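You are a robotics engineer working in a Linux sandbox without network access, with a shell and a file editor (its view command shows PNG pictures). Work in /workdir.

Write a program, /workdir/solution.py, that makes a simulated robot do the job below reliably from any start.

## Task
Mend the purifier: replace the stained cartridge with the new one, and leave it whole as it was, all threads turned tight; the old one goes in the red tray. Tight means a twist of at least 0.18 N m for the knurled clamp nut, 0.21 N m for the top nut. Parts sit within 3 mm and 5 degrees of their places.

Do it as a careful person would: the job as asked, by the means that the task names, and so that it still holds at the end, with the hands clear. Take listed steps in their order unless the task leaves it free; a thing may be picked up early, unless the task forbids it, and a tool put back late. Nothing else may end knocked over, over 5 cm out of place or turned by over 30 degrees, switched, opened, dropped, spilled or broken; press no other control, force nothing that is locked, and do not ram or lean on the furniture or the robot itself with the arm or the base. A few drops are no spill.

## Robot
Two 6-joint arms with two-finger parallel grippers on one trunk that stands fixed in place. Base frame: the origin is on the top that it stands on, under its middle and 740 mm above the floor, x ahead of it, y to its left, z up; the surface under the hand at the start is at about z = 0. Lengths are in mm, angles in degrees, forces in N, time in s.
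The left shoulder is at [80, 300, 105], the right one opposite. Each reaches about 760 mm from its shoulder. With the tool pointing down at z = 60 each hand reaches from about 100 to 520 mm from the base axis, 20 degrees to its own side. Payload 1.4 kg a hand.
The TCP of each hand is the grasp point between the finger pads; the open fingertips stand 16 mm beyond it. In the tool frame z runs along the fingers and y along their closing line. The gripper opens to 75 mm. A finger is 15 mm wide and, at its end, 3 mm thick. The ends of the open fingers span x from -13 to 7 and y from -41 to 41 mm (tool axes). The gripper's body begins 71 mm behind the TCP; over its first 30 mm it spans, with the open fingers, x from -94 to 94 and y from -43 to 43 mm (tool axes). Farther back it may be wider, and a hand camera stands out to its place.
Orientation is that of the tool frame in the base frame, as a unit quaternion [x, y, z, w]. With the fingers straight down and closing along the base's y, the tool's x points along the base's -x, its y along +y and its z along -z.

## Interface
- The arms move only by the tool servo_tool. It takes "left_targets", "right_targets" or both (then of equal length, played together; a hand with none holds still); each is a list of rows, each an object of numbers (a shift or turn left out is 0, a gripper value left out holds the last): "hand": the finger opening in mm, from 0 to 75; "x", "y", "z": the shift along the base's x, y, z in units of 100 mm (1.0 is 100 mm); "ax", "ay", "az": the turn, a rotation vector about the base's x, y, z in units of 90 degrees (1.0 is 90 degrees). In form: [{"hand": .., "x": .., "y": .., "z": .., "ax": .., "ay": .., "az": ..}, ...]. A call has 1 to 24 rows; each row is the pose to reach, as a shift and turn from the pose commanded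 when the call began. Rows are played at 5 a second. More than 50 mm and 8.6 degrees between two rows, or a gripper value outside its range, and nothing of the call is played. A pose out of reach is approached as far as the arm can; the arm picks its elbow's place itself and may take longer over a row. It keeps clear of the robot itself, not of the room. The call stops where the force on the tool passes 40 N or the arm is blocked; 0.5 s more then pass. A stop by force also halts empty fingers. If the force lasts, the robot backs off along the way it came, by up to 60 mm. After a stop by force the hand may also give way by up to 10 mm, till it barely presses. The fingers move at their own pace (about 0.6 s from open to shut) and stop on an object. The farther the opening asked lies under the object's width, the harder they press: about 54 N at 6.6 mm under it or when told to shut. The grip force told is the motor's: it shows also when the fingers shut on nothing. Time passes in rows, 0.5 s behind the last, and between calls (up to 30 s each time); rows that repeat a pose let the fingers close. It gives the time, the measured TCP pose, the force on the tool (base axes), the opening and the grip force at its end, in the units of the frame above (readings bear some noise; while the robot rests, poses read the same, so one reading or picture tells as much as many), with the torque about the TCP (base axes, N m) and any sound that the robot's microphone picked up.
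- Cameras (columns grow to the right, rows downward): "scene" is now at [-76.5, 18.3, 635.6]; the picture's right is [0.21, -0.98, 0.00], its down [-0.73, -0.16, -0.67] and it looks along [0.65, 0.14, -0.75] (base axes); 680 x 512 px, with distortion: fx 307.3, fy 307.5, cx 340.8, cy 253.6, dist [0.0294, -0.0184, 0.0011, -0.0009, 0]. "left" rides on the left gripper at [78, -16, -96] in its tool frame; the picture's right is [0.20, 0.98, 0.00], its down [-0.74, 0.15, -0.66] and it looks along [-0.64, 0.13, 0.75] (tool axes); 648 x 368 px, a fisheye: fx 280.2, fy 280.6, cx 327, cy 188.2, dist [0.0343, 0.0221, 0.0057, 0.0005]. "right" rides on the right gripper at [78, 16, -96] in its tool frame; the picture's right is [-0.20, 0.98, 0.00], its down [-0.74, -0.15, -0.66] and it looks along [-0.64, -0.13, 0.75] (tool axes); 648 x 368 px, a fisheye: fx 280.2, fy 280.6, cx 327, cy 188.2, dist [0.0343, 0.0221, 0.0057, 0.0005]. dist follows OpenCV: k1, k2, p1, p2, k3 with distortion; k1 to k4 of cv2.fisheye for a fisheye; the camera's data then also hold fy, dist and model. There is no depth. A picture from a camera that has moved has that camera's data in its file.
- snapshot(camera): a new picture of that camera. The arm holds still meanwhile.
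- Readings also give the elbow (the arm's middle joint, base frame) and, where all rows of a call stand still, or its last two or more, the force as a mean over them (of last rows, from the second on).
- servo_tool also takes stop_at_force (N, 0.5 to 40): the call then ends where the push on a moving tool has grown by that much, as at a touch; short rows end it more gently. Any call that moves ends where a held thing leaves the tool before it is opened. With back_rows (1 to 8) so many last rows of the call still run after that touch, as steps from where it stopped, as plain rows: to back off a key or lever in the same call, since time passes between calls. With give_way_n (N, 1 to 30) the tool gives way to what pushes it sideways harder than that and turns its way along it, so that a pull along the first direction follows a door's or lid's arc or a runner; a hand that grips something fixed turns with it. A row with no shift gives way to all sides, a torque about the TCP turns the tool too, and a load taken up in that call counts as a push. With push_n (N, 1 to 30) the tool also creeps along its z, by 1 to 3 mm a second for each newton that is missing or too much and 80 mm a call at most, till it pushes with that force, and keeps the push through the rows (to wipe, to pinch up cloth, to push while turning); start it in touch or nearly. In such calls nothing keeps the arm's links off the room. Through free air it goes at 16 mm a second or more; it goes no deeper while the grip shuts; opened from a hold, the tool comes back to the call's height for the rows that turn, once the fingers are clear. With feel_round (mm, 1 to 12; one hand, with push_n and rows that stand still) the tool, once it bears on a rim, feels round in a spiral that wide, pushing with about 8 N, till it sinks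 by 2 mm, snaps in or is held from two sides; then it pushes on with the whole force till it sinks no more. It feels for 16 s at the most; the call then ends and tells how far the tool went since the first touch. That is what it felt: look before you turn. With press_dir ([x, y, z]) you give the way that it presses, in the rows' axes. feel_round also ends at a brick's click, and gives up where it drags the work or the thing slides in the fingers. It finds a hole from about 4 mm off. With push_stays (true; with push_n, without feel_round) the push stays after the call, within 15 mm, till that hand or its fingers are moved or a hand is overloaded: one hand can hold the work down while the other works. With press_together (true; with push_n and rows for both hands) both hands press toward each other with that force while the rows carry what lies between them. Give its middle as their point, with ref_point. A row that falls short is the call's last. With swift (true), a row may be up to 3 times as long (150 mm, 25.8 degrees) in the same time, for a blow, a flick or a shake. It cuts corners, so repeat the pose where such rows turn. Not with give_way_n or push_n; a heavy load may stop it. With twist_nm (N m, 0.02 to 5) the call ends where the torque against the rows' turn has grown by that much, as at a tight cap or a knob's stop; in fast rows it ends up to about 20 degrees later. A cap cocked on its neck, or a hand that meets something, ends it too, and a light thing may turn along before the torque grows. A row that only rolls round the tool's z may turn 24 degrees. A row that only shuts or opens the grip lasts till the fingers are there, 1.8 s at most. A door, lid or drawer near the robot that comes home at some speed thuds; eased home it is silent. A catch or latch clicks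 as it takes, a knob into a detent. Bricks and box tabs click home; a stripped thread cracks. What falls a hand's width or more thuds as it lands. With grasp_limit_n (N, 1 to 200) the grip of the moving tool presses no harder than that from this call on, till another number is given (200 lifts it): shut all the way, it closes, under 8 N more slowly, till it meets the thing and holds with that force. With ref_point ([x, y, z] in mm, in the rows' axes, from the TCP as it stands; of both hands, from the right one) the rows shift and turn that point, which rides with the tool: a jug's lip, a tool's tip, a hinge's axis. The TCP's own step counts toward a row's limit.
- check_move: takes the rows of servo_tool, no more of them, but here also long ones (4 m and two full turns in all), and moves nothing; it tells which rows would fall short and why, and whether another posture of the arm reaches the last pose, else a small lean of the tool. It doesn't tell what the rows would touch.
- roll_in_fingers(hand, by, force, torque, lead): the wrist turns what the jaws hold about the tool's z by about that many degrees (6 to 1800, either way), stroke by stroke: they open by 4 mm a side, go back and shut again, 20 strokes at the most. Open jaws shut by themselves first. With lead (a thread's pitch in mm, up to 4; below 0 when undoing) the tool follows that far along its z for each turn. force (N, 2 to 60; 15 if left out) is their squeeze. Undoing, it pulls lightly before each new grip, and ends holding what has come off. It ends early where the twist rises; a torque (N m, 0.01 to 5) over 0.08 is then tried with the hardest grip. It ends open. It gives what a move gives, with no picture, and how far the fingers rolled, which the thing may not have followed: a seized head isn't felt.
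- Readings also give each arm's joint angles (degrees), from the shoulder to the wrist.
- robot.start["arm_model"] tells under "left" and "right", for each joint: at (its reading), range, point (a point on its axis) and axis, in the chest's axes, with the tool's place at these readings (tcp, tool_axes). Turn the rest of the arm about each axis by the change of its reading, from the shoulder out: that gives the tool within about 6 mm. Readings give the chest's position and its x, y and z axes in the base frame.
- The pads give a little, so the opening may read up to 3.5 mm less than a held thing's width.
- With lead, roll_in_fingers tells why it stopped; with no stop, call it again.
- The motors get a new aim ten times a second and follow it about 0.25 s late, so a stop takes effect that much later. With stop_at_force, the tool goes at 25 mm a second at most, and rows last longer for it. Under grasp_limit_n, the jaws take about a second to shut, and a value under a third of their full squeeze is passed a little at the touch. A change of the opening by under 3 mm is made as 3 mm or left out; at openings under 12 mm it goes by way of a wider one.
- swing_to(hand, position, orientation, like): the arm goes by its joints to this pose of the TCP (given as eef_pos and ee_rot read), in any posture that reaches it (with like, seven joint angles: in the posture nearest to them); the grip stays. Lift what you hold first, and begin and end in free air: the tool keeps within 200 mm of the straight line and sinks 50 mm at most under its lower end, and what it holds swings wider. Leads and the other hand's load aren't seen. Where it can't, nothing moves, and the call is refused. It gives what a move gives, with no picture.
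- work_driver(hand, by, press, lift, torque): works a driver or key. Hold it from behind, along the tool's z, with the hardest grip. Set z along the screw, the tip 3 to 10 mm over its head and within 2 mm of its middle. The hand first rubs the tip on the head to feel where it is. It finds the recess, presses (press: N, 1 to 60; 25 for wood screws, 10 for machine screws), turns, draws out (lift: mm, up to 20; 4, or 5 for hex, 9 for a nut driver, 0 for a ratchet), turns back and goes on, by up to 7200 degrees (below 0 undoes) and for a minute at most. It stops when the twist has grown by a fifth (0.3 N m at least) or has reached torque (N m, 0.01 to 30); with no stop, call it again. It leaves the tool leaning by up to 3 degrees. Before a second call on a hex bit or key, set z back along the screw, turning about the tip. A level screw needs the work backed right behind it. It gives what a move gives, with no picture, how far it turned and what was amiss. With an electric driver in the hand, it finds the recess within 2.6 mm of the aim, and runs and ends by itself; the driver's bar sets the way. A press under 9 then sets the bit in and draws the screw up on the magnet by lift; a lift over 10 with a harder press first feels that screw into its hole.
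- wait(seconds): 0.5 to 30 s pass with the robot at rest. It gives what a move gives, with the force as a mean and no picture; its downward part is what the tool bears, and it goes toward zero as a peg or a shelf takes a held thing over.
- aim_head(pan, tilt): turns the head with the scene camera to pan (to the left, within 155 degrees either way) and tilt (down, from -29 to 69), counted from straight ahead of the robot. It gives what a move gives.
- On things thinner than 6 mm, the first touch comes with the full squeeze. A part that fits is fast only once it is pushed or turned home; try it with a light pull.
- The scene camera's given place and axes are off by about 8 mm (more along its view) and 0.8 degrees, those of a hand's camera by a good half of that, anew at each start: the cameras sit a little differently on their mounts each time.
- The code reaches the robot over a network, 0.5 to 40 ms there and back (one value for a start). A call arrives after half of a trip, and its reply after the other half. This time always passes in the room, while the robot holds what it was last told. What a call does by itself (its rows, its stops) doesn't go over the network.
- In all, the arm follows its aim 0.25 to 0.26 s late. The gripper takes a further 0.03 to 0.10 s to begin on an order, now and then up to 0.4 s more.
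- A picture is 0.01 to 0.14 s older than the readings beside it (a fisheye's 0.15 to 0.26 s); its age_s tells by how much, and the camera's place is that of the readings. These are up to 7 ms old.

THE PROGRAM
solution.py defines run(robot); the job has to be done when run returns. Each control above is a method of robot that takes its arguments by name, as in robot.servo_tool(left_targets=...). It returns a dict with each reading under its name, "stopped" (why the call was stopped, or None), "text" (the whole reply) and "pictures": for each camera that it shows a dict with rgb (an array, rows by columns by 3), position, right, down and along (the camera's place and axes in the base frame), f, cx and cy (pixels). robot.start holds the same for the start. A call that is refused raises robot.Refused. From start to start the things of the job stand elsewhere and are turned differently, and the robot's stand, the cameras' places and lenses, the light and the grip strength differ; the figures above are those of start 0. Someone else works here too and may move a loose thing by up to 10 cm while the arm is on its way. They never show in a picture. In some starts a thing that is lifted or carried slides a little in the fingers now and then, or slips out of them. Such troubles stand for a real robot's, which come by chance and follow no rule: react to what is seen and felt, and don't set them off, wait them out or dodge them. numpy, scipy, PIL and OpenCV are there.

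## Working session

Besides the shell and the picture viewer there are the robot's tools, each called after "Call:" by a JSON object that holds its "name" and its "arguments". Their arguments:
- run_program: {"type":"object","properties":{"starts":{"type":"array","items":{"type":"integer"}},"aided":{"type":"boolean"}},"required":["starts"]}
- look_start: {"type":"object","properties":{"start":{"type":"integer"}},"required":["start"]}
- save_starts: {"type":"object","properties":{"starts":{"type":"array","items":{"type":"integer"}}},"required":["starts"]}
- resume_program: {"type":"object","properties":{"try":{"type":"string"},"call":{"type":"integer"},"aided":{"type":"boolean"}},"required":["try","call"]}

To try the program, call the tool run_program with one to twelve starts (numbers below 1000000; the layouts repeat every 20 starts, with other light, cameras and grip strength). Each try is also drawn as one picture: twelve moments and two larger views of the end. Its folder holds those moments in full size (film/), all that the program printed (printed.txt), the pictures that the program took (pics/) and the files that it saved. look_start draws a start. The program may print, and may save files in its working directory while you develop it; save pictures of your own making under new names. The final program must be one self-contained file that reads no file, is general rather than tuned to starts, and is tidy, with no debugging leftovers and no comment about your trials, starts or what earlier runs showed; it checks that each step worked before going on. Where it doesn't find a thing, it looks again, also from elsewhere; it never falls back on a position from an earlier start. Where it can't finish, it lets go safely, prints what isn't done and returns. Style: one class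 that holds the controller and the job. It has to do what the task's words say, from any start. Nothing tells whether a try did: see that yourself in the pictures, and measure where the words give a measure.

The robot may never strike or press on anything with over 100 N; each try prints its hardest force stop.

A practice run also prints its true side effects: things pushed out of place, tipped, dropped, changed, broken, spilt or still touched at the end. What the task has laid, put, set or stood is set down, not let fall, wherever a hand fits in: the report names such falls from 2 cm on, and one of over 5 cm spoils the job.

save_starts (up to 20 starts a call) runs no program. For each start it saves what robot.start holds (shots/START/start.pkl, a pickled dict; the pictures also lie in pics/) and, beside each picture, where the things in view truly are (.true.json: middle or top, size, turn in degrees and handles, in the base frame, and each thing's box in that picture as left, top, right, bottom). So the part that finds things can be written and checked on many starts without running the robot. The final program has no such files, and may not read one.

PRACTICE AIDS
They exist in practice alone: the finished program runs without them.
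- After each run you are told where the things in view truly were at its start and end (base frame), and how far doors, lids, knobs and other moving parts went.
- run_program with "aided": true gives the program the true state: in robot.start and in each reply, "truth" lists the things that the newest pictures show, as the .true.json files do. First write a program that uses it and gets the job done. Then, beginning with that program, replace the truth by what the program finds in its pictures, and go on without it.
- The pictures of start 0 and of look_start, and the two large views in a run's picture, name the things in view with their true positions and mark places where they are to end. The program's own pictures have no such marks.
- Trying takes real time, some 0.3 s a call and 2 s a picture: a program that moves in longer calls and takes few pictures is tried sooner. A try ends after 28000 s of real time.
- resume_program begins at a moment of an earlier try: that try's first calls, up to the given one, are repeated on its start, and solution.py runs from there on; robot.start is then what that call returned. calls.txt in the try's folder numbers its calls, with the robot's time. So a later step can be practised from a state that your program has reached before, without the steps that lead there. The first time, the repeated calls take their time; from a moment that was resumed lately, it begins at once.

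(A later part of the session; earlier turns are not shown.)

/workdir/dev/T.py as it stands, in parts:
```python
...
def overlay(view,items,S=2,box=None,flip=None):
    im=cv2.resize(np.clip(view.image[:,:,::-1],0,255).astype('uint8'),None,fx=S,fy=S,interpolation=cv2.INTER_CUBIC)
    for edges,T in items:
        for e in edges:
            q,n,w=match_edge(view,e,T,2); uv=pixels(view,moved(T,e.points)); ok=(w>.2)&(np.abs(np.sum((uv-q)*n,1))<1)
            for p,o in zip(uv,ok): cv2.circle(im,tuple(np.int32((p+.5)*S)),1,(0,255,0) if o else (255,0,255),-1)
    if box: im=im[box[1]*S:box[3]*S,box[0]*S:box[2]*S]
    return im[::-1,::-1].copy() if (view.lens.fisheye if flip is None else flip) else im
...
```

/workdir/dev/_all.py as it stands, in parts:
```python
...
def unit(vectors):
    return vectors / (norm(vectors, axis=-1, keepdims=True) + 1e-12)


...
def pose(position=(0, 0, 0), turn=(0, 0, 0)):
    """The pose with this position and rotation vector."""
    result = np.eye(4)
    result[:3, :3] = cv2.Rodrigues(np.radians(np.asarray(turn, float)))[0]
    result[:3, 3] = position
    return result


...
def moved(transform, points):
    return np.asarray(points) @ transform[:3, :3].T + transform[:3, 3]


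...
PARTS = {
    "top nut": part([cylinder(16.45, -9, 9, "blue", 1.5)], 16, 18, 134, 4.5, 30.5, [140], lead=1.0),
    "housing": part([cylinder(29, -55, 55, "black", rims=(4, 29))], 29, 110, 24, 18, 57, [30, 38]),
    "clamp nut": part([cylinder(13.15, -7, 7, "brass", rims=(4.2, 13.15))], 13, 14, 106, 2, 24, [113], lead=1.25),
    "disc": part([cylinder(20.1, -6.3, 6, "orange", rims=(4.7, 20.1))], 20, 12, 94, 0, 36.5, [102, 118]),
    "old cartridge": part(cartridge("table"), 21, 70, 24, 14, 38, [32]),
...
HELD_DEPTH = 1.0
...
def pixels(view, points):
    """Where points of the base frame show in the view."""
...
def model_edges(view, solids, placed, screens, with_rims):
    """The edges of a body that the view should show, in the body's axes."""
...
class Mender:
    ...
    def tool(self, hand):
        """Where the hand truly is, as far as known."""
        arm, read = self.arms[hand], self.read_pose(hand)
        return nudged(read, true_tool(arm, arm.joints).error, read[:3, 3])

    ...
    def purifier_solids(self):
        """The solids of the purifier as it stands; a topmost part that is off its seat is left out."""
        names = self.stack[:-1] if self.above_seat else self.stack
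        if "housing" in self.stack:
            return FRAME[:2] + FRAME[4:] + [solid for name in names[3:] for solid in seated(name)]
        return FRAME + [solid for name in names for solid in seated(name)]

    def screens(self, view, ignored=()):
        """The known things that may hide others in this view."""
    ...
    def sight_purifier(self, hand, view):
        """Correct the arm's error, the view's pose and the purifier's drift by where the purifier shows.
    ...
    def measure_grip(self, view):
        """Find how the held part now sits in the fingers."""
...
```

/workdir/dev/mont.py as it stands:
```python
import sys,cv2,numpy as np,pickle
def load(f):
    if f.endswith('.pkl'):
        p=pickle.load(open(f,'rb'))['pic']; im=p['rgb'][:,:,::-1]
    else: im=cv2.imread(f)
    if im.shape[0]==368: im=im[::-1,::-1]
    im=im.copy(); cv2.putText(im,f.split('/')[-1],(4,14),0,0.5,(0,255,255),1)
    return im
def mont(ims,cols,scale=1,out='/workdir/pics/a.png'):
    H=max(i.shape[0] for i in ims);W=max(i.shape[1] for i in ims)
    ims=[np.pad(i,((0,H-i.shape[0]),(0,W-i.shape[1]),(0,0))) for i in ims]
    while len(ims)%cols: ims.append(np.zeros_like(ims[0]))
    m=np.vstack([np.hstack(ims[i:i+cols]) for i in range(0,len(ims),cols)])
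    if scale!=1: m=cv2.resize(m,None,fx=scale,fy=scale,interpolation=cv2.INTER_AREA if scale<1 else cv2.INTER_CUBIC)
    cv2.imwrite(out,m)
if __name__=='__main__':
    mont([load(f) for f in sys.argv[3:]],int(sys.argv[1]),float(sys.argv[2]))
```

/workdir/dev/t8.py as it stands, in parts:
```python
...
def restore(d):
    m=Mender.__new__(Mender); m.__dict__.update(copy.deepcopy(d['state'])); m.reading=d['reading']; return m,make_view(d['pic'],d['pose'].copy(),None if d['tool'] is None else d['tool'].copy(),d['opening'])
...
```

View /workdir/runs/017_start28/film.png

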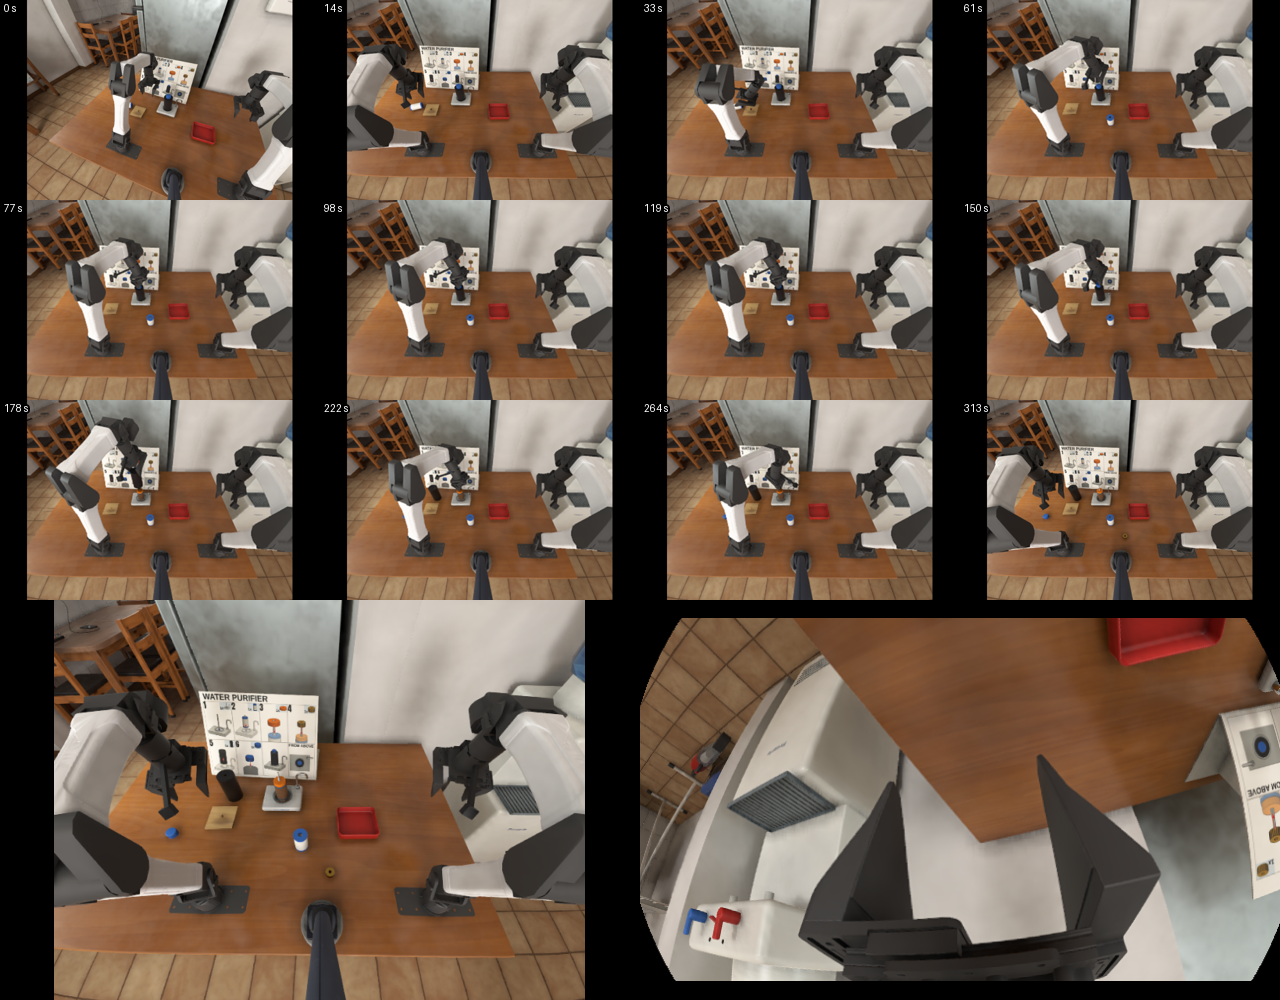

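```bash
cd /workdir/dev; cat > u2.py <<'E'
"held part before/after measure_grip: u2.py run:call ..."
from t8 import *
fs=[]
for a in sys.argv[1:]:
    r,n=a.split(':')
    d=pickle.load(open(f'/workdir/runs/{r}/v{n}.pkl','rb')); m,v=restore(d)
    S=PARTS[m.held.name].solids; A=v.tool@m.held.grip
    c=pixels(v,A[:3,3]).astype(int); w=int(max(60,PARTS[m.held.name].height*1.3)); box=(max(0,c[0]-w),max(0,c[1]-w),c[0]+w,c[1]+w); k=max(1,220//w)
    i0=overlay(v,[],S=k,box=box)
    i1=overlay(v,[(model_edges(v,S,A,[],True),A)],S=k,box=box)
    m.measure_grip(v); Bp=v.tool@m.held.grip; Bp=pose(-HELD_DEPTH*unit(Bp[:3,3]-v.pose[:3,3]))@Bp
    i2=overlay(v,[(model_edges(v,S,Bp,[],True),Bp)],S=k,box=box)
    for j,i in enumerate((i0,i1,i2)): fs.append(f'/tmp/g{n}_{j}.png'); cv2.imwrite(fs[-1],i)
os.system('python mont.py 3 1 '+' '.join(fs))
E
python u2.py 017_start28:161 017_start28:163
```

```text
(no output)
```

View /workdir/pics/a.png

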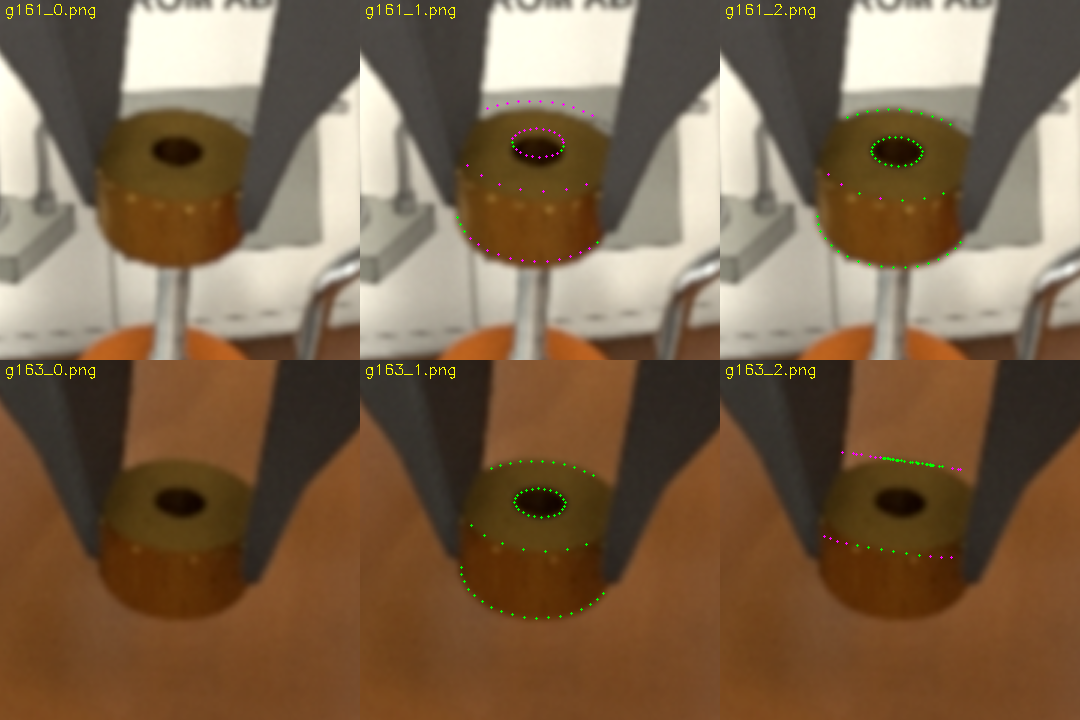

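```bash
cd /workdir/runs; grep -v "^\[.*regrip\|  turn " 017_start35/log.txt | cut -c1-200 | awk -F'[][ ]' '$2>=270 && $2<=330'
```

```text
[270 t414]   grip disc True [-0.4 -0.3 -0. ] [ 0.3  1.2 -0.1] s0.84 n75 w 38.8
[271 t418]   travel right [278.5 -39.2 176. ] hd 50 pitch 21 miss [1.1 2.1 1.8] w 38.8
[272 t418]   grip disc True [ 1.  -0.2 -0.8] [ 0.   0.2 -0. ] s0.92 n83 w 38.8
[272 t418]   sight right 218 [-1.1  0.8 -0.3] [ 0.1 -0.4  0. ] s0.78 n218 drift [ 0.5 -0.4] 0.0
[275 t420]   grip disc True [ 0.1 -0.  -0. ] [-0. -0. -0.] s0.97 n86 w 38.8
[275 t420]   sight right 235 [-0.3 -0.  -0.3] [-0.  -0.   0.1] s0.82 n235 drift [0.2 0. ] -0.1
[276 t422]     hover disc [ -0.3  -0.5 149.4] F [2.  0.5 0. ]
[277 t423]     hover disc [ -0.4  -0.8 150.4] F [0.7 0.2 0.8]
[278 t424]     down disc [  0.2  -0.  144.4] F [1.7 0.1 1. ]
[279 t425]     down disc [ -0.2   0.1 137.8] F [ 1.1  0.1 -0.7]
[280 t426]     down disc [  0.4  -0.4 131.8] F [ 0.9  0.1 -0.7]
[281 t427]     down disc [  0.5   0.3 125.2] F [ 2.  -1.1  1. ]
[282 t428]     down disc [  0.1  -0.1 118.1] F [ 0.6 -0.3  0. ]
[283 t429]     down disc [  0.4   1.  111.3] F [ 1.6 -0.6  0.4]
[284 t430]     down disc [  0.7  -0.1 105.7] F [ 0.7 -0.6  1.3]
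[285 t431]     down disc [  0.7   0.4 101.4] F [0.8 0.  1.2]
[286 t432]     down disc [  0.8   0.5 101.1] F [1.5 0.1 4.4]
[287 t432]   grip disc True [-1.2  0.3  0.7] [-0.3  0.2  0.1] s0.87 n77 w 38.8
[287 t432]   sight right 286 [ 0.6 -0.5 -0.6] [ 0.3 -0.2 -0. ] s0.80 n286 drift [-0.2  0.1] 0.0
[288 t434]     RUB disc [ -0.2   0.7 101.1] F [-0.  -0.1  1.4]
[289 t435]     down disc [ -0.2   0.4 101. ] F [-0.  -0.1  4.5]
[290 t437]     RUB disc [-0.8  1.  97. ] F [-0.2  0.1 -0.1]
[291 t438]     down disc [ 0.4  0.7 93.4] F [-1.8  0.9  1.3]
[292 t439]     down disc [ 0.4  0.5 93.4] F [0.7 0.4 5.6]
[293 t439]   grip disc True [ 0.3 -0.3 -0.1] [ 0.1  0.3 -0. ] s0.80 n71 w 38.8
[293 t439]   sight right 293 [-0.2  0.1 -0.1] [ 0.  -0.1  0. ] s0.79 n293 drift [ 0.1 -0. ] -0.0
[293 t439]   GATE disc 94.0 calls 16 [ 0.7  0.4 93.2]
[296 t443]   sight right 217 [-0.  -0.1 -0.4] [ 0.1 -0.3  0. ] s0.69 n217 drift [-0.   0.1] -0.1
[296 t443]   on rod disc True -0.65 s0.13 n13
[296 t443] checkpoint stack ['disc'] held None fitted 2 wall 922
[298 t448]   travel right [140.7  16.6  53.9] hd -269 pitch 20 miss [-1.4 -1.  -1.5] w 47.9
[299 t448]   spot clamp nut True [140.3  16.6   9.7] [0. 0. 1.] ['0.45/0.87', '0.45/0.87', '0.34/0.33']
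[303 t452]   spot clamp nut False   ['0.15/0.73', '0.11/0.26', '0.10/0.15', '0.09/0.15']
[305 t458]   travel right [ 268.5 -336.9  196.3] hd -10 pitch 16 miss [0.4 0.6 1.6] w 74.9
[306 t458]   spot clamp nut True [141.1  14.7   9. ] [0. 0. 1.] ['0.80/0.96', '0.80/0.98', '0.67/0.73']
[308 t465]   travel right [141.1  10.9  54.1] hd -270 pitch 20 miss [ 1.   0.5 -1.2] w 47.9
[309 t465]   spot clamp nut True [139.9  17.   10. ] [0. 0. 1.] ['0.43/0.84', '0.42/0.84', '0.29/0.27']
[314 t469]   spot clamp nut False   ['0.15/0.71', '0.10/0.13', '0.10/0.17', '0.10/0.17']
[316 t476]   travel right [ 268.5 -336.9  196.3] hd -10 pitch 16 miss [0.6 2.1 0.8] w 74.9
[317 t476]   spot clamp nut True [141.1  15.    9. ] [0. 0. 1.] ['0.81/0.96', '0.80/0.96', '0.65/0.78']
[318 t481]   travel right [141.1  11.2  54.1] hd -270 pitch 20 miss [-0.7  1.   0.8] w 47.9
[319 t481]   spot clamp nut True [140.   16.5  10.1] [0. 0. 1.] ['0.44/0.87', '0.44/0.87', '0.32/0.29']
[322 t484]   spot clamp nut False   ['0.10/0.26', '0.09/0.19', '0.08/0.13']
[324 t490]   travel right [ 268.5 -336.9  196.3] hd -10 pitch 16 miss [-0.1  1.   2.3] w 74.9
[325 t490]   spot clamp nut True [140.9  14.9  10.1] [0. 0. 1.] ['0.81/0.96', '0.80/0.98', '0.65/0.76']
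[326 t496]   travel right [141.   11.1  55.2] hd -269 pitch 20 miss [-0.3  1.  -1.3] w 47.9
[327 t496]   spot clamp nut True [139.8  16.6  10.2] [0. 0. 1.] ['0.43/0.84', '0.43/0.84', '0.31/0.30']
[330 t498]   spot clamp nut False   ['0.15/0.73', '0.10/0.17', '0.10/0.17', '0.08/0.12']
```

```bash
cd /workdir/runs; grep -v "^\[.*regrip\|  turn " 017_start39/log.txt | cut -c1-200 | awk -F'[][ ]' '$2>=205 && $2<=290'
```

```text
[205 t346]   grip new cartridge True [ 1.2  0.3 -1. ] [ 0.1  1.6 -0.2] s0.96 n190 w 39.7
[206 t349]   travel left [199.4  53.  221.3] hd -60 pitch 16 miss [ 0.5 -1.3  1. ] w 39.7
[207 t349]   grip new cartridge True [-0.2 -0.   0.2] [ 0.   0.  -0.2] s0.96 n192 w 39.7
[207 t349]   sight left 139 [-0.3  0.6  0.8] [0.1 0.2 0.1] s0.78 n139 drift [ 0.3 -0.5] -0.2
[209 t350]   grip new cartridge True [ 0. -0. -0.] [-0.  -0.  -0.1] s0.96 n193 w 39.7
[209 t350]   sight left 141 [-0.1 -0.1  0.3] [ 0. -0.  0.] s0.79 n141 drift [0.  0.1] -0.0
[210 t352]     hover new cartridge [  0.3   0.8 149.7] F [ 0.1 -0.4  0.1]
[211 t353]     hover new cartridge [  0.3   0.4 150. ] F [-0.4  0.1 -0.5]
[212 t354]     down new cartridge [ -0.3   0.  143.2] F [3.1 0.6 1.7]
[213 t355]     down new cartridge [ -0.9   0.5 136.7] F [0.9 0.5 0.1]
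[214 t356]     down new cartridge [ -0.1   0.2 129.7] F [1.  0.3 0.3]
[215 t357]     down new cartridge [  0.1  -0.2 122.6] F [ 2.4  1.  -0.3]
[216 t358]     down new cartridge [ -0.6  -0.4 115.3] F [ 0.9  0.2 -0.3]
[217 t359]     down new cartridge [ -0.4   0.  108.4] F [2.3 0.2 0.4]
[218 t360]     down new cartridge [ -0.3  -0.9 101.8] F [ 0.6  0.5 -0.1]
[219 t361]     down new cartridge [-0.8 -0.9 95.1] F [-0.7  0.3 -0.5]
[220 t362]     down new cartridge [-0.3 -0.3 87.5] F [ 1.7  0.  -0.2]
[221 t363]     down new cartridge [-0.9  0.1 81. ] F [ 1.2  0.1 -0.4]
[222 t364]     down new cartridge [-0.9 -0.1 73.6] F [ 0.6 -0.6 -1.1]
[223 t365]     down new cartridge [-0.5 -0.7 66.8] F [ 1.4  0.7 -1.6]
[224 t366]     down new cartridge [-0.9 -0.6 60.1] F [ 1.  -0.5 -1.3]
[225 t366]     down new cartridge [-0.6 -0.2 53.5] F [ 0.8 -0.1 -0.7]
[226 t367]     down new cartridge [-0.2 -0.8 47.5] F [-0.3  0.3 -0.5]
[227 t368]     down new cartridge [-0.9 -1.  42. ] F [ 1.2 -0.3 -1. ]
[228 t369]     down new cartridge [-0.6 -0.5 36.5] F [ 0.1 -0.6 -0.7]
[229 t370]     down new cartridge [ 0.  -0.4 31.5] F [ 1.1 -1.2 -0.5]
[230 t371]     down new cartridge [-1.  -0.5 26.1] F [-0.5 -0.3 -0.9]
[231 t372]     down new cartridge [-1.1 -0.2 24.7] F [ 1.2 -0.2  4. ]
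[232 t372]   grip new cartridge True [ 0.1  0.1 -0. ] [-0.2 -0.1 -0.1] s0.91 n183 w 39.7
[232 t372]   sight left 217 [ 0.3 -0.2 -1. ] [-0.1 -0.1  0. ] s0.92 n217 drift [-0.1  0.1] -0.0
[232 t372]   GATE new cartridge 24.0 calls 21 [-0.3  0.1 23.6]
[235 t376]   sight left 144 [-0.1  0.3  1. ] [0. 0. 0.] s0.58 n144 drift [ 0.1 -0.3] -0.1
[235 t376]   on rod new cartridge True -0.2 s0.91 n174
[235 t376] checkpoint stack ['new cartridge'] held None fitted 1 wall 812
[236 t380]   travel left [ 119.4 -116.5   51.3] hd -97 pitch 20 miss [ 0.3 -1.1 -0.5] w 63.6
[237 t380]   spot disc True [ 119.3 -118.7    9.3] [0. 0. 1.] ['0.83/0.94', '0.83/0.94', '0.73/0.50', '0.24/0.16', '0.16/0.14']
[242 t384]   spot disc True [ 120.4 -118.7    8.8] [0. 0. 1.] ['0.82/0.97', '0.82/0.99', '0.41/0.30', '0.22/0.19', '0.20/0.23']
[245 t388]   before shut disc [ -81.8 -164.7   14. ] hd -97.1 F [-0.7, 0.1, -0.9] T [0.02, -0.03, 0.05] w 63.6
[246 t389]   shut [ -81.3 -166.     1.8] hd -97.0 F [0.5, -0.6, 1.1] T [0.04, 0.02, -0.01] w 38.9
[248 t391]   grip disc True [2.  0.3 0.4] [ 0.1 -0.5 -0.1] s0.98 n80 w 38.9
[250 t395]   travel left [199.4  52.9 175.7] hd -60 pitch 20 miss [-0.7  1.2 -0.9] w 38.9
[251 t395]   grip disc True [-0.  -0.1  0. ] [ 0.1 -0.1 -0. ] s0.90 n74 w 38.9
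[251 t395]   sight left 264 [-0.6  0.1  0. ] [-0.1 -0.2 -0.1] s0.87 n264 drift [ 0.3 -0.1] 0.1
[253 t396]   grip disc True [-0. -0.  0.] [ 0.1 -0.  -0. ] s0.94 n77 w 38.9
[253 t396]   sight left 262 [-0.1  0.   0. ] [-0. -0. -0.] s0.86 n262 drift [0. 0.] -0.0
[254 t398]     hover disc [ -0.    0.6 149.8] F [1.  0.6 0.2]
[255 t399]     hover disc [  0.2   0.4 148.2] F [ 1.8 -0.8  1.5]
[256 t400]     down disc [  0.6   0.7 140.4] F [ 2.5 -0.7  1.6]
[257 t401]     down disc [  0.3   0.7 133.6] F [ 0.6 -0.1  1. ]
[258 t402]     down disc [  0.9   0.6 127.5] F [ 0.6 -0.6  0.6]
[259 t403]     down disc [  0.8   0.2 120.7] F [ 0.8 -0.6  0.6]
[260 t404]     down disc [  0.1   0.2 117.3] F [2.  0.3 3.5]
[261 t405]     down disc [  0.3  -0.2 111.1] F [ 0.1  0.  -0.5]
[262 t406]     down disc [  0.3   0.1 104.6] F [-1.4 -0.2  0.8]
[263 t407]     down disc [  0.   -0.2 102.1] F [0.  0.1 4.2]
[264 t408]     down disc [ -0.1  -0.  101.8] F [ 0.6 -0.8  6.3]
[265 t408]   grip disc True [-0.6 -0.1  0.4] [-0.1  0.3  0.1] s0.80 n66 w 38.9
[265 t408]   sight left 303 [ 0.6 -0.3 -0.1] [-0.1  0.  -0. ] s0.89 n303 drift [-0.2  0.1] 0.0
[266 t411]     RUB disc [  0.    0.3 102.2] F [ 0.5 -1.   5.3]
[267 t412]     down disc [  0.1  -0.  102.1] F [ 0.  -0.4  6.3]
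[268 t414]     RUB disc [  0.2  -0.4 102. ] F [-1.9  0.6  4.4]
[269 t415]     down disc [  0.2  -0.3 101.8] F [-2.2  0.6  4.5]
[270 t417]     RUB disc [  0.3   0.5 101.9] F [-2.8 -1.5  4.3]
[271 t418]     down disc [  0.2   0.4 102. ] F [-1.6 -0.9  5. ]
[272 t420]     RUB disc [  0.2   0.2 102.1] F [ 0.2 -0.8  4. ]
[273 t421]     down disc [  0.1  -0.  102.1] F [ 0.5 -0.8  5.2]
[274 t421]   grip disc True [-0.  0.  0.] [ 0.  0. -0.] s0.81 n67 w 38.9
[274 t421]   sight left 302 [ 0.2  0.1 -0.1] [0.  0.  0.1] s0.87 n302 drift [-0.1 -0. ] -0.0
[275 t423]     RUB disc [  0.3  -0.4 102.1] F [-1.4 -0.1  3.4]
[276 t424]     down disc [  0.2  -0.3 102.1] F [0.3 1.  4.5]
[277 t426]     RUB disc [  0.3   0.1 102.1] F [-2.4  0.7  3.6]
[278 t427]     down disc [  0.2  -0.  102.1] F [-0.5  0.1  3.4]
[279 t430]     RUB disc [  0.2   0.6 102.2] F [ 0.7 -0.5  5.6]
[280 t430]     down disc [  0.3   0.4 102.1] F [-0.7 -0.9  4.5]
[281 t433]     RUB disc [  0.3  -0.7 102. ] F [-0.9  0.9  3. ]
[282 t434]     down disc [  0.4  -0.8 102. ] F [-0.1  0.3  6. ]
[283 t434]   grip disc True [ 0.1  0.  -0.1] [-0.  0. -0.] s0.88 n73 w 38.9
[283 t434]   sight left 302 [0.4 0.3 0.1] [-0.1 -0.   0.1] s0.87 n302 drift [-0.1 -0.1] -0.0
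[284 t436]     RUB disc [  0.5  -0.3 102. ] F [-2.4  0.4  3.4]
[285 t437]     down disc [  0.5   0.2 101.9] F [-1.5  0.5  4. ]
[286 t439]     RUB disc [  0.4   0.7 102. ] F [-1.4 -0.5  3. ]
[287 t440]     down disc [  0.4   0.7 102. ] F [-0.4  0.   4.1]
[288 t442]     RUB disc [  0.4  -0.2 102. ] F [-0.4  0.7  4.6]
[289 t443]     down disc [  0.4  -0.3 102. ] F [-0.1  1.2  5.1]
[290 t446]     RUB disc [  0.5   0.1 102. ] F [-2.4  0.8  0.9]
```

```bash
cd /workdir/runs; grep -v "^\[.*regrip\|  turn " 017_start39/log.txt | cut -c1-200 | awk -F'[][ ]' '$2>=291' | grep -v "down disc" | head -120
```

```text
[292 t446]   grip disc True [-0.  0.  0.] [-0.1  0.1  0. ] s0.83 n69 w 38.9
[292 t446]   sight left 299 [-0.3 -0.2  0.1] [-0.  0. -0.] s0.86 n299 drift [0.1 0. ] 0.0
[293 t449]     RUB disc [  0.6   0.2 102.2] F [-1.3 -1.2  5.3]
[295 t452]     RUB disc [  0.5  -0.4 102.4] F [-0.9 -0.1  3.8]
[297 t455]     RUB disc [  0.6  -0.7 102.1] F [-2.2  0.6  3. ]
[299 t458]     RUB disc [  0.5   0.  102.3] F [-1.3 -0.1  3.8]
[299 t458] SETBACK RuntimeError("the disc doesn't go down the rod") ['step:1539', 'put_on:1482', 'lower_on_rod:1632', 'lower_on_rod:1460']
[299 t458] checkpoint stack ['new cartridge'] held disc fitted 1 wall 994
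[302 t464]   travel left [295.7 142.6  49.3] hd -34 pitch 20 miss [ 0.1 -2.5  0.9] w 38.9
[303 t464]   grip disc True [ 0.5  0.1 -0.3] [ 0.  -0.3 -0. ] s0.84 n69 w 38.9
[306 t468]   press -0.9 [98.2 92.1 -0.9] hd -33.7 F [-1.3, 1.5, 5.4] T [-0.01, 0.12, -0.03] w 38.9
[308 t470] checkpoint stack ['new cartridge'] held None fitted 1 wall 1016
[309 t471]   travel left [297.4 142.3  49.2] hd -33 pitch 20 miss [ 0.1 -1.4  0.8] w 61.9
[310 t471]   spot disc True [299.7 140.9   5.9] [0. 0. 1.] ['0.83/0.98', '0.83/0.98', '0.45/0.23', '0.31/0.46', '0.25/0.27']
[314 t475]   spot disc True [300.3 141.6   5.7] [0. 0. 1.] ['0.67/0.99', '0.67/0.98', '0.38/0.58', '0.26/0.20', '0.15/0.32']
[315 t476]   before shut disc [97.9 93.4 12.4] hd -33.8 F [-0.7, -0.8, 1.6] T [0.03, 0.0, -0.03] w 61.9
[316 t478]   shut [97.7 93.4 -1. ] hd -33.6 F [-0.5, 0.2, 0.4] T [-0.01, -0.01, -0.01] w 38.6
[318 t479]   grip disc True [0.7 0.3 0.1] [ 0.   0.7 -0. ] s0.96 n82 w 38.6
[320 t483]   travel left [199.9  51.9 175.9] hd -61 pitch 20 miss [ 0.1  0.3 -0.4] w 38.6
[321 t483]   grip disc True [ 0.  -0.1 -0. ] [-0.  0. -0.] s0.93 n79 w 38.6
[321 t483]   sight left 260 [-0.7  0.1 -0.1] [-0.1 -0.1 -0.1] s0.88 n260 drift [ 0.1 -0. ] 0.0
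[322 t483]   grip disc True [-0.1  0.   0.1] [-0.   0.1 -0. ] s0.91 n77 w 38.6
[322 t483]   sight left 263 [-0.1  0.1  0. ] [-0. -0. -0.] s0.89 n263 drift [ 0. -0.] 0.0
[323 t485]     hover disc [ -0.6   0.4 148.9] F [ 1.4 -0.1  1. ]
[324 t486]     hover disc [ -0.4   0.5 150. ] F [-0.   0.1  0.7]
[333 t494]   grip disc True [-0.5 -0.1  0.3] [-0.1  0.2  0. ] s0.87 n74 w 38.6
[333 t494]   sight left 302 [ 0.9  0.2 -0. ] [-0.  -0.1  0. ] s0.87 n302 drift [-0.1 -0. ] -0.0
[334 t496]     RUB disc [  0.1   0.2 102. ] F [-0.4  0.3  4.8]
[336 t500]     RUB disc [  0.1   0.1 102. ] F [-0.3 -0.1  4. ]
[338 t503]     RUB disc [  0.2   0.9 102. ] F [-1.1 -0.4  2.5]
[340 t506]     RUB disc [  0.1   0.8 102. ] F [ 0.5 -0.7  4.7]
[342 t507]   grip disc True [-0.1  0.   0.1] [ 0.   0.2 -0. ] s0.87 n74 w 38.6
[342 t507]   sight left 299 [-0.3 -0.2  0.1] [-0.1 -0.  -0.1] s0.85 n299 drift [0. 0.] 0.0
[343 t509]     RUB disc [  0.2  -0.3 102.2] F [-1.3 -0.7  3.8]
[345 t512]     RUB disc [  0.2  -0.1 102.2] F [-1.8 -0.7  3.3]
[347 t515]     RUB disc [  0.1   0.1 102.3] F [-0.8 -1.5  3.4]
[349 t518]     RUB disc [  0.2  -0.5 102.2] F [-0.9 -0.3  3.7]
[351 t519]   grip disc True [-0.2  0.   0.1] [-0.1  0.2  0. ] s0.90 n77 w 38.6
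[351 t519]   sight left 308 [ 0.4  0.2 -0.1] [-0.1  0.   0.1] s0.88 n308 drift [-0. -0.] -0.0
[352 t522]     RUB disc [  0.2   0.5 102.1] F [-2.2  0.8  1.6]
[354 t525]     RUB disc [ -0.3   1.  102.3] F [-1.  -1.   2.9]
[356 t528]     RUB disc [ -0.2  -0.1 102.2] F [ 0.2 -0.2  4. ]
[358 t531]     RUB disc [ -0.1   0.2 102.1] F [-2.3  0.2  2.6]
[360 t532]   grip disc True [-0.1 -0.   0.1] [-0.1  0.2  0. ] s0.91 n78 w 38.6
[360 t532]   sight left 301 [ 0.  -0.2  0.1] [ 0. -0.  0.] s0.86 n301 drift [-0.  0.] -0.0
[361 t535]     RUB disc [  0.    0.5 102.3] F [-1.3 -0.8  2.5]
[363 t538]     RUB disc [ -0.   -0.2 102.5] F [-0.2  0.5  3.6]
[365 t541]     RUB disc [  0.1  -0.4 102.3] F [-2.8  0.2  3.7]
[367 t544]     RUB disc [  0.1   0.4 102.2] F [-2.  -0.8  2.9]
[367 t544] SETBACK RuntimeError("the disc doesn't go down the rod") ['step:1539', 'put_on:1482', 'lower_on_rod:1632', 'lower_on_rod:1460']
[367 t544] checkpoint stack ['new cartridge'] held disc fitted 1 wall 1176
[370 t550]   travel left [296.7 142.   49.3] hd -34 pitch 21 miss [ 0.5 -1.2  0.7] w 38.6
[371 t550]   grip disc True [ 0.8  0.1 -0.5] [ 0.1 -0.3 -0.1] s0.91 n77 w 38.6
[375 t554]   press -0.7 [96.6 91.3 -0.7] hd -33.8 F [-0.6, -0.1, 5.4] T [0.1, 0.12, 0.01] w 38.6
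[377 t557] checkpoint stack ['new cartridge'] held None fitted 1 wall 1197
[378 t558]   travel left [295.9 141.5  49.4] hd -34 pitch 20 miss [ 0.9 -0.4  2. ] w 61.7
[379 t558]   spot disc True [299.6 140.5   5.8] [0. 0. 1.] ['0.85/0.99', '0.85/0.99', '0.41/0.19', '0.30/0.43', '0.25/0.32']
[382 t560]   spot disc True [299.2 141.    5.8] [0. 0. 1.] ['0.68/0.96', '0.68/0.95', '0.36/0.60', '0.25/0.18', '0.14/0.29']
[383 t562]   before shut disc [96.7 92.6 11.5] hd -34.0 F [0.5, -0.2, 0.0] T [0.01, 0.04, 0.03] w 61.7
[384 t563]   shut [96.7 92.5 -0.5] hd -34.2 F [-0.1, -0.6, 0.6] T [0.04, 0.01, -0.03] w 38.6
[386 t564]   grip disc True [ 0.7  0.2 -0.1] [-0.1  0.7  0. ] s0.99 n84 w 38.6
[387 t568]   travel left [199.9  52.1 176.2] hd -60 pitch 20 miss [ 0.5 -1.1  0.8] w 38.6
[388 t568]   grip disc True [-0.3  0.   0.2] [-0.2  0.2  0. ] s0.89 n76 w 38.6
[388 t568]   sight left 256 [-0.1  0.5  0.1] [-0.1 -0.1 -0.1] s0.88 n256 drift [ 0. -0.] 0.0
[390 t569]   grip disc True [-0. -0.  0.] [-0. -0. -0.] s0.92 n78 w 38.6
[390 t569]   sight left 256 [-0.  -0.   0.1] [-0.1 -0.   0. ] s0.88 n256 drift [-0.  0.] -0.0
[391 t571]     hover disc [ -0.    0.1 150.1] F [ 0.7 -0.   0.2]
[392 t572]     hover disc [  0.2   0.4 150.6] F [ 2.7 -0.9  1.9]
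[401 t580]   grip disc True [-0.1 -0.   0. ] [-0.1  0.1 -0. ] s0.84 n71 w 38.6
[401 t580]   sight left 308 [ 0.5 -0.3 -0.4] [-0.1  0.   0. ] s0.88 n308 drift [-0.  0.] -0.0
[402 t582]     RUB disc [  0.4   0.4 101.9] F [0.2 0.1 4. ]
[404 t585]     RUB disc [  0.4  -0.6 101.9] F [-0.3  0.3  2.7]
[406 t588]     RUB disc [  0.5   0.4 101.9] F [-1.7 -0.3  1.5]
[408 t591]     RUB disc [  0.4  -0.1 102. ] F [-0.2  0.5  4.1]
[410 t592]   grip disc True [ 0.1 -0.  -0.1] [-0.   0.2 -0. ] s0.82 n70 w 38.6
[410 t592]   sight left 307 [ 0.  -0.1  0.1] [ 0.  -0.1  0. ] s0.88 n307 drift [-0.  0.] -0.0
[411 t595]     RUB disc [  0.7  -0.6 102. ] F [-0.1  0.3  4.2]
[413 t598]     RUB disc [  0.6  -0.1 101.9] F [-1.   0.2  3.1]
[415 t601]     RUB disc [  0.6   0.3 102. ] F [-0.8 -0.4  2.8]
[417 t604]     RUB disc [  0.6  -0.5 102. ] F [-0.5 -0.7  4. ]
[419 t605]   grip disc True [ 0. -0. -0.] [ 0.  0. -0.] s0.86 n73 w 38.6
[419 t605]   sight left 301 [ 0.2  0.2 -0. ] [-0.  0.  0.] s0.86 n301 drift [-0. -0.] -0.0
[420 t608]     RUB disc [  0.7  -0.3 101.8] F [-3.8 -0.2  0.4]
[422 t611]     RUB disc [  0.5   0.6 101.9] F [-0.8  0.1  3.4]
[424 t614]     RUB disc [  0.6  -0.1 102. ] F [ 0.4 -0.   3.2]
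[426 t617]     RUB disc [  0.7  -0.1 101.9] F [-2.9  0.8  3.1]
[428 t618]   grip disc True [ 0.1 -0.  -0.1] [ 0.  0. -0.] s0.78 n66 w 38.6
[428 t618]   sight left 301 [0.1 0.1 0.2] [-0.1 -0.  -0. ] s0.86 n301 drift [-0. -0.] 0.0
[429 t620]     RUB disc [  0.7   0.6 102. ] F [-1.9 -0.2  1.8]
[431 t624]     RUB disc [  0.7   0.1 102.1] F [ 0.1 -0.4  4.4]
[433 t627]     RUB disc [  0.8  -0.3 102. ] F [-2.2  0.2  3.4]
[435 t630]     RUB disc [  0.9   0.5 101.9] F [-3.2 -0.6  2. ]
[435 t630] SETBACK RuntimeError("the disc doesn't go down the rod") ['step:1539', 'put_on:1482', 'lower_on_rod:1632', 'lower_on_rod:1460']
[438 t635]   travel left [296.2 142.4  50. ] hd -34 pitch 21 miss [ 0.9 -0.9  2.6] w 38.6
[439 t635]   grip disc True [ 0.4  0.1 -0.2] [-0. -0. -0.] s0.93 n79 w 38.6
[443 t640]   press -0.8 [98.1 90.6 -0.8] hd -33.5 F [0.2, 0.4, 3.6] T [0.05, 0.12, -0.01] w 38.6
[446 t644]   travel left [268.5 336.7 196.3] hd 9 pitch 16 miss [-0.5 -0.8  0.9] w 74.8
[446 t644] END fitted 1 wall 1379
```

```bash
cd /workdir/dev; cat > u3.py <<'E'
"held part + purifier overlay: u3.py run:call ..."
from t8 import *
fs=[]
for a in sys.argv[1:]:
    r,n=a.split(':')
    d=pickle.load(open(f'/workdir/runs/{r}/v{n}.pkl','rb')); m,v=restore(d)
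    if m.held: m.measure_grip(v)
    m.sight_purifier(d['camera'],v)
    c=pixels(v,moved(v.tool,[0,0,15])).astype(int); w=110; box=(max(0,c[0]-w),max(0,c[1]-w),c[0]+w,c[1]+w); k=3
    items=[(model_edges(v,m.purifier_solids(),m.purifier,m.screens(v,['stack']),True),m.purifier)]
    if m.held:
        S=PARTS[m.held.name].solids; Bp=v.tool@m.held.grip; Bp=pose(-HELD_DEPTH*unit(Bp[:3,3]-v.pose[:3,3]))@Bp
        items.append((model_edges(v,S,Bp,[],True),Bp))
    for j,i in enumerate((overlay(v,[],S=k,box=box),overlay(v,items,S=k,box=box))): fs.append(f'/tmp/g{n}_{j}.png'); cv2.imwrite(fs[-1],i)
os.system('python mont.py 2 1 '+' '.join(fs))
E
python u3.py 017_start39:274
```

```text
(no output)
```

View /workdir/pics/a.png

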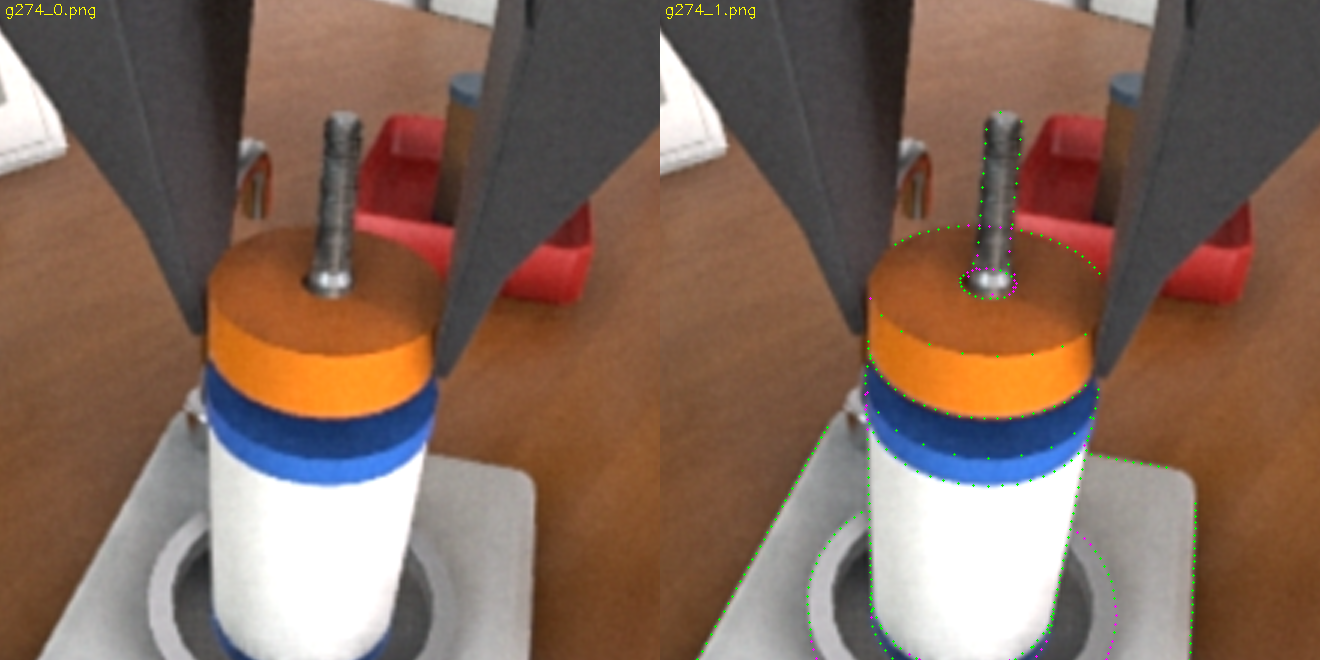

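```bash
cd /workdir/runs; cut -c1-200 017_start32/log.txt | awk -F'[][ ]' '($2>=232 && $2<=283) || ($2>=26 && $2<=52)' | grep -v "down new"; grep -h "GATE" 017_*/log.txt | awk '{print $4,$5,$6,$7,$8,$9}' | sed 's/\[.*//' | sort | awk '{k=$1" "$2; } {print}' | tr '\n' ';' | cut -c1-2500
```

```text
[26 t28]   travel right [ 268.4 -336.7  196.3] hd -10 pitch 16 miss [ 0.4 -0.7 -1. ] w 74.9
[26 t28] checkpoint stack ['top nut'] held None fitted 0 wall 49
[27 t35]   travel left [296.3 252.9  77.2] hd -260 pitch -42 miss [0.  0.  1.5] w 64.0
[28 t35]   spot new cartridge True [298.3 237.8  20.9] [ 0.1 -1.   0. ] ['0.91/0.97', '0.91/0.97', '0.90/0.97', '0.52/0.44', '0.50/0.40']
[33 t40]   spot new cartridge True [297.9 236.8  18.8] [ 0.1 -1.   0. ] ['0.86/0.71', '0.86/0.71', '0.86/0.71', '0.86/0.71', '0.86/0.71']
[36 t43]   before shut new cartridge [119.1 181.6  26.1] hd -261.0 F [-0.8, 7.1, 28.1] T [2.44, 1.45, -0.29] w 64.0
[37 t44]   shut [115.1 157.3  -9.8] hd -261.2 F [-1.4, 4.9, 26.7] T [2.29, 1.16, 0.0] w 38.1
[39 t46]   grip new cartridge True [ 0.6 -1.4 -6.9] [ 0.9 -0.6 -1. ] s0.78 n128 w 38.1
[41 t51]   travel left [252.1 487.2 103.5] hd 60 pitch 47 miss [-1.1  0.7 -1.5] w 38.1
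[42 t51]   grip new cartridge True [-4.5  0.3 -0.4] [-0.2  4.9  0.3] s0.70 n114 w 38.1
[46 t55]   press 1.5 [ 85.9 428.1   1.7] hd 60.1 F [-0.1, 0.7, 0.8] T [-0.01, 0.06, 0.0] w 38.1
[48 t58] checkpoint stack ['top nut'] held None fitted 0 wall 113
[50 t64]   travel left [174.3  77.5 180.1] hd -62 pitch 20 miss [-0.1  0.9  1.7] w 54.1
[51 t64]   sight left 206 [-0.4 -0.6 -0. ] [ 0. -0. -0.] s0.88 n206 drift [0. 0.] -0.0
[246 t395]   grip new cartridge True [0.  0.  0.1] [ 0.1 -0.1  0.2] s0.90 n175 w 40.6
[246 t395]   sight left 226 [ 1.3  0.5 -1.1] [-0.2 -0.1  0. ] s0.90 n226 drift [-0.5 -0.1] -0.0
[247 t398]     RUB new cartridge [ 1.   1.2 31.6] F [0.1 0.3 3.3]
[249 t401]     RUB new cartridge [ 1.2  1.2 31.5] F [-0.6  1.1  2.8]
[251 t404]     RUB new cartridge [ 1.3  1.9 31.6] F [-1.5  0.1  3.2]
[253 t407]     RUB new cartridge [ 1.3  1.8 31.4] F [0.4 0.1 5.9]
[255 t408]   grip new cartridge True [-0.1 -0.   0. ] [0.  0.1 0.2] s0.89 n173 w 40.3
[255 t408]   sight left 234 [-0.3  0.1 -0. ] [-0.  -0.1 -0.1] s0.94 n234 drift [ 0.2 -0. ] 0.1
[256 t410]     RUB new cartridge [ 1.1  1.  31.5] F [-0.5 -0.1  4. ]
[258 t413]     RUB new cartridge [ 1.1  1.1 31.5] F [-2.3  0.3  3. ]
[260 t416]     RUB new cartridge [ 1.1  1.7 31.6] F [-0.2 -0.9  2.7]
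[262 t419]     RUB new cartridge [ 1.1  0.9 31.5] F [-1.4  1.   4.3]
[264 t420]   grip new cartridge True [-0. -0. -0.] [0.1 0.  0.2] s0.87 n168 w 40.3
[264 t420]   sight left 234 [ 0.5  0.3 -0.1] [-0.1  0.1  0.1] s0.94 n234 drift [-0.2 -0.1] -0.0
[265 t423]     RUB new cartridge [ 1.3  1.  31.5] F [-2.4 -0.3  3.6]
[267 t426]     RUB new cartridge [ 1.3  1.1 31.7] F [-1.4 -0.7  2.2]
[269 t429]     RUB new cartridge [ 1.6  0.3 31.8] F [-0.7  0.5  3.1]
[271 t432]     RUB new cartridge [ 1.4  0.1 31.6] F [-2.4  1.1  3. ]
[273 t433]   grip new cartridge True [-0. -0.  0.] [0.1 0.  0.2] s0.91 n176 w 40.3
[273 t433]   sight left 236 [ 0.4  0.1 -0.2] [-0.  -0.   0.1] s0.94 n236 drift [-0.1 -0. ] -0.0
[274 t435]     RUB new cartridge [ 1.5  1.4 31.5] F [-0.2  0.7  3.8]
[276 t438]     RUB new cartridge [ 1.5  1.  31.5] F [ 1.5 -0.3  3.3]
[278 t441]     RUB new cartridge [ 1.8  0.5 31.6] F [-1.9  0.6  3.2]
[280 t444]     RUB new cartridge [ 1.8  0.6 31.7] F [-1.5 -0.2  2.2]
[280 t444] SETBACK RuntimeError("the new cartridge doesn't go down the rod") ['step:1539', 'put_on:1482', 'lower_on_rod:1632', 'lower_on_rod:1460']
[280 t444] checkpoint stack [] held new cartridge fitted 0 wall 919
clamp nut 113.25 calls 10 ;clamp nut 113.25 calls 10 ;clamp nut 113.25 calls 10 ;clamp nut 113.25 calls 2 ;clamp nut 113.25 calls 2 ;clamp nut 113.25 calls 2 ;clamp nut 113.25 calls 30 ;clamp nut 113.25 calls 7 ;clamp nut 113.25 calls 7 ;clamp nut 113.25 calls 8 ;clamp nut 113.25 calls 8 ;clamp nut 113.25 calls 8 ;disc 94.0 calls 10 ;disc 94.0 calls 11 ;disc 94.0 calls 11 ;disc 94.0 calls 11 ;disc 94.0 calls 12 ;disc 94.0 calls 16 ;disc 94.0 calls 35 ;disc 94.0 calls 41 ;housing 24.0 calls 19 ;housing 24.0 calls 19 ;housing 24.0 calls 20 ;housing 24.0 calls 21 ;housing 24.0 calls 21 ;housing 24.0 calls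 23 ;housing 24.0 calls 29 ;new cartridge 24.0 calls 19 ;new cartridge 24.0 calls 20 ;new cartridge 24.0 calls 21 ;new cartridge 24.0 calls 22 ;new cartridge 24.0 calls 23 ;new cartridge 24.0 calls 23 ;new cartridge 24.0 calls 24 ;new cartridge 24.0 calls 25 ;new cartridge 24.0 calls 25 ;new cartridge 24.0 calls 27 ;top nut 139.8 calls 4 ;top nut 139.8 calls 4 ;top nut 139.8 calls 4 ;top nut 139.8 calls 4 ;top nut 139.8 calls 4 ;top nut 139.8 calls 4 ;top nut 139.8 calls 6 ;
```

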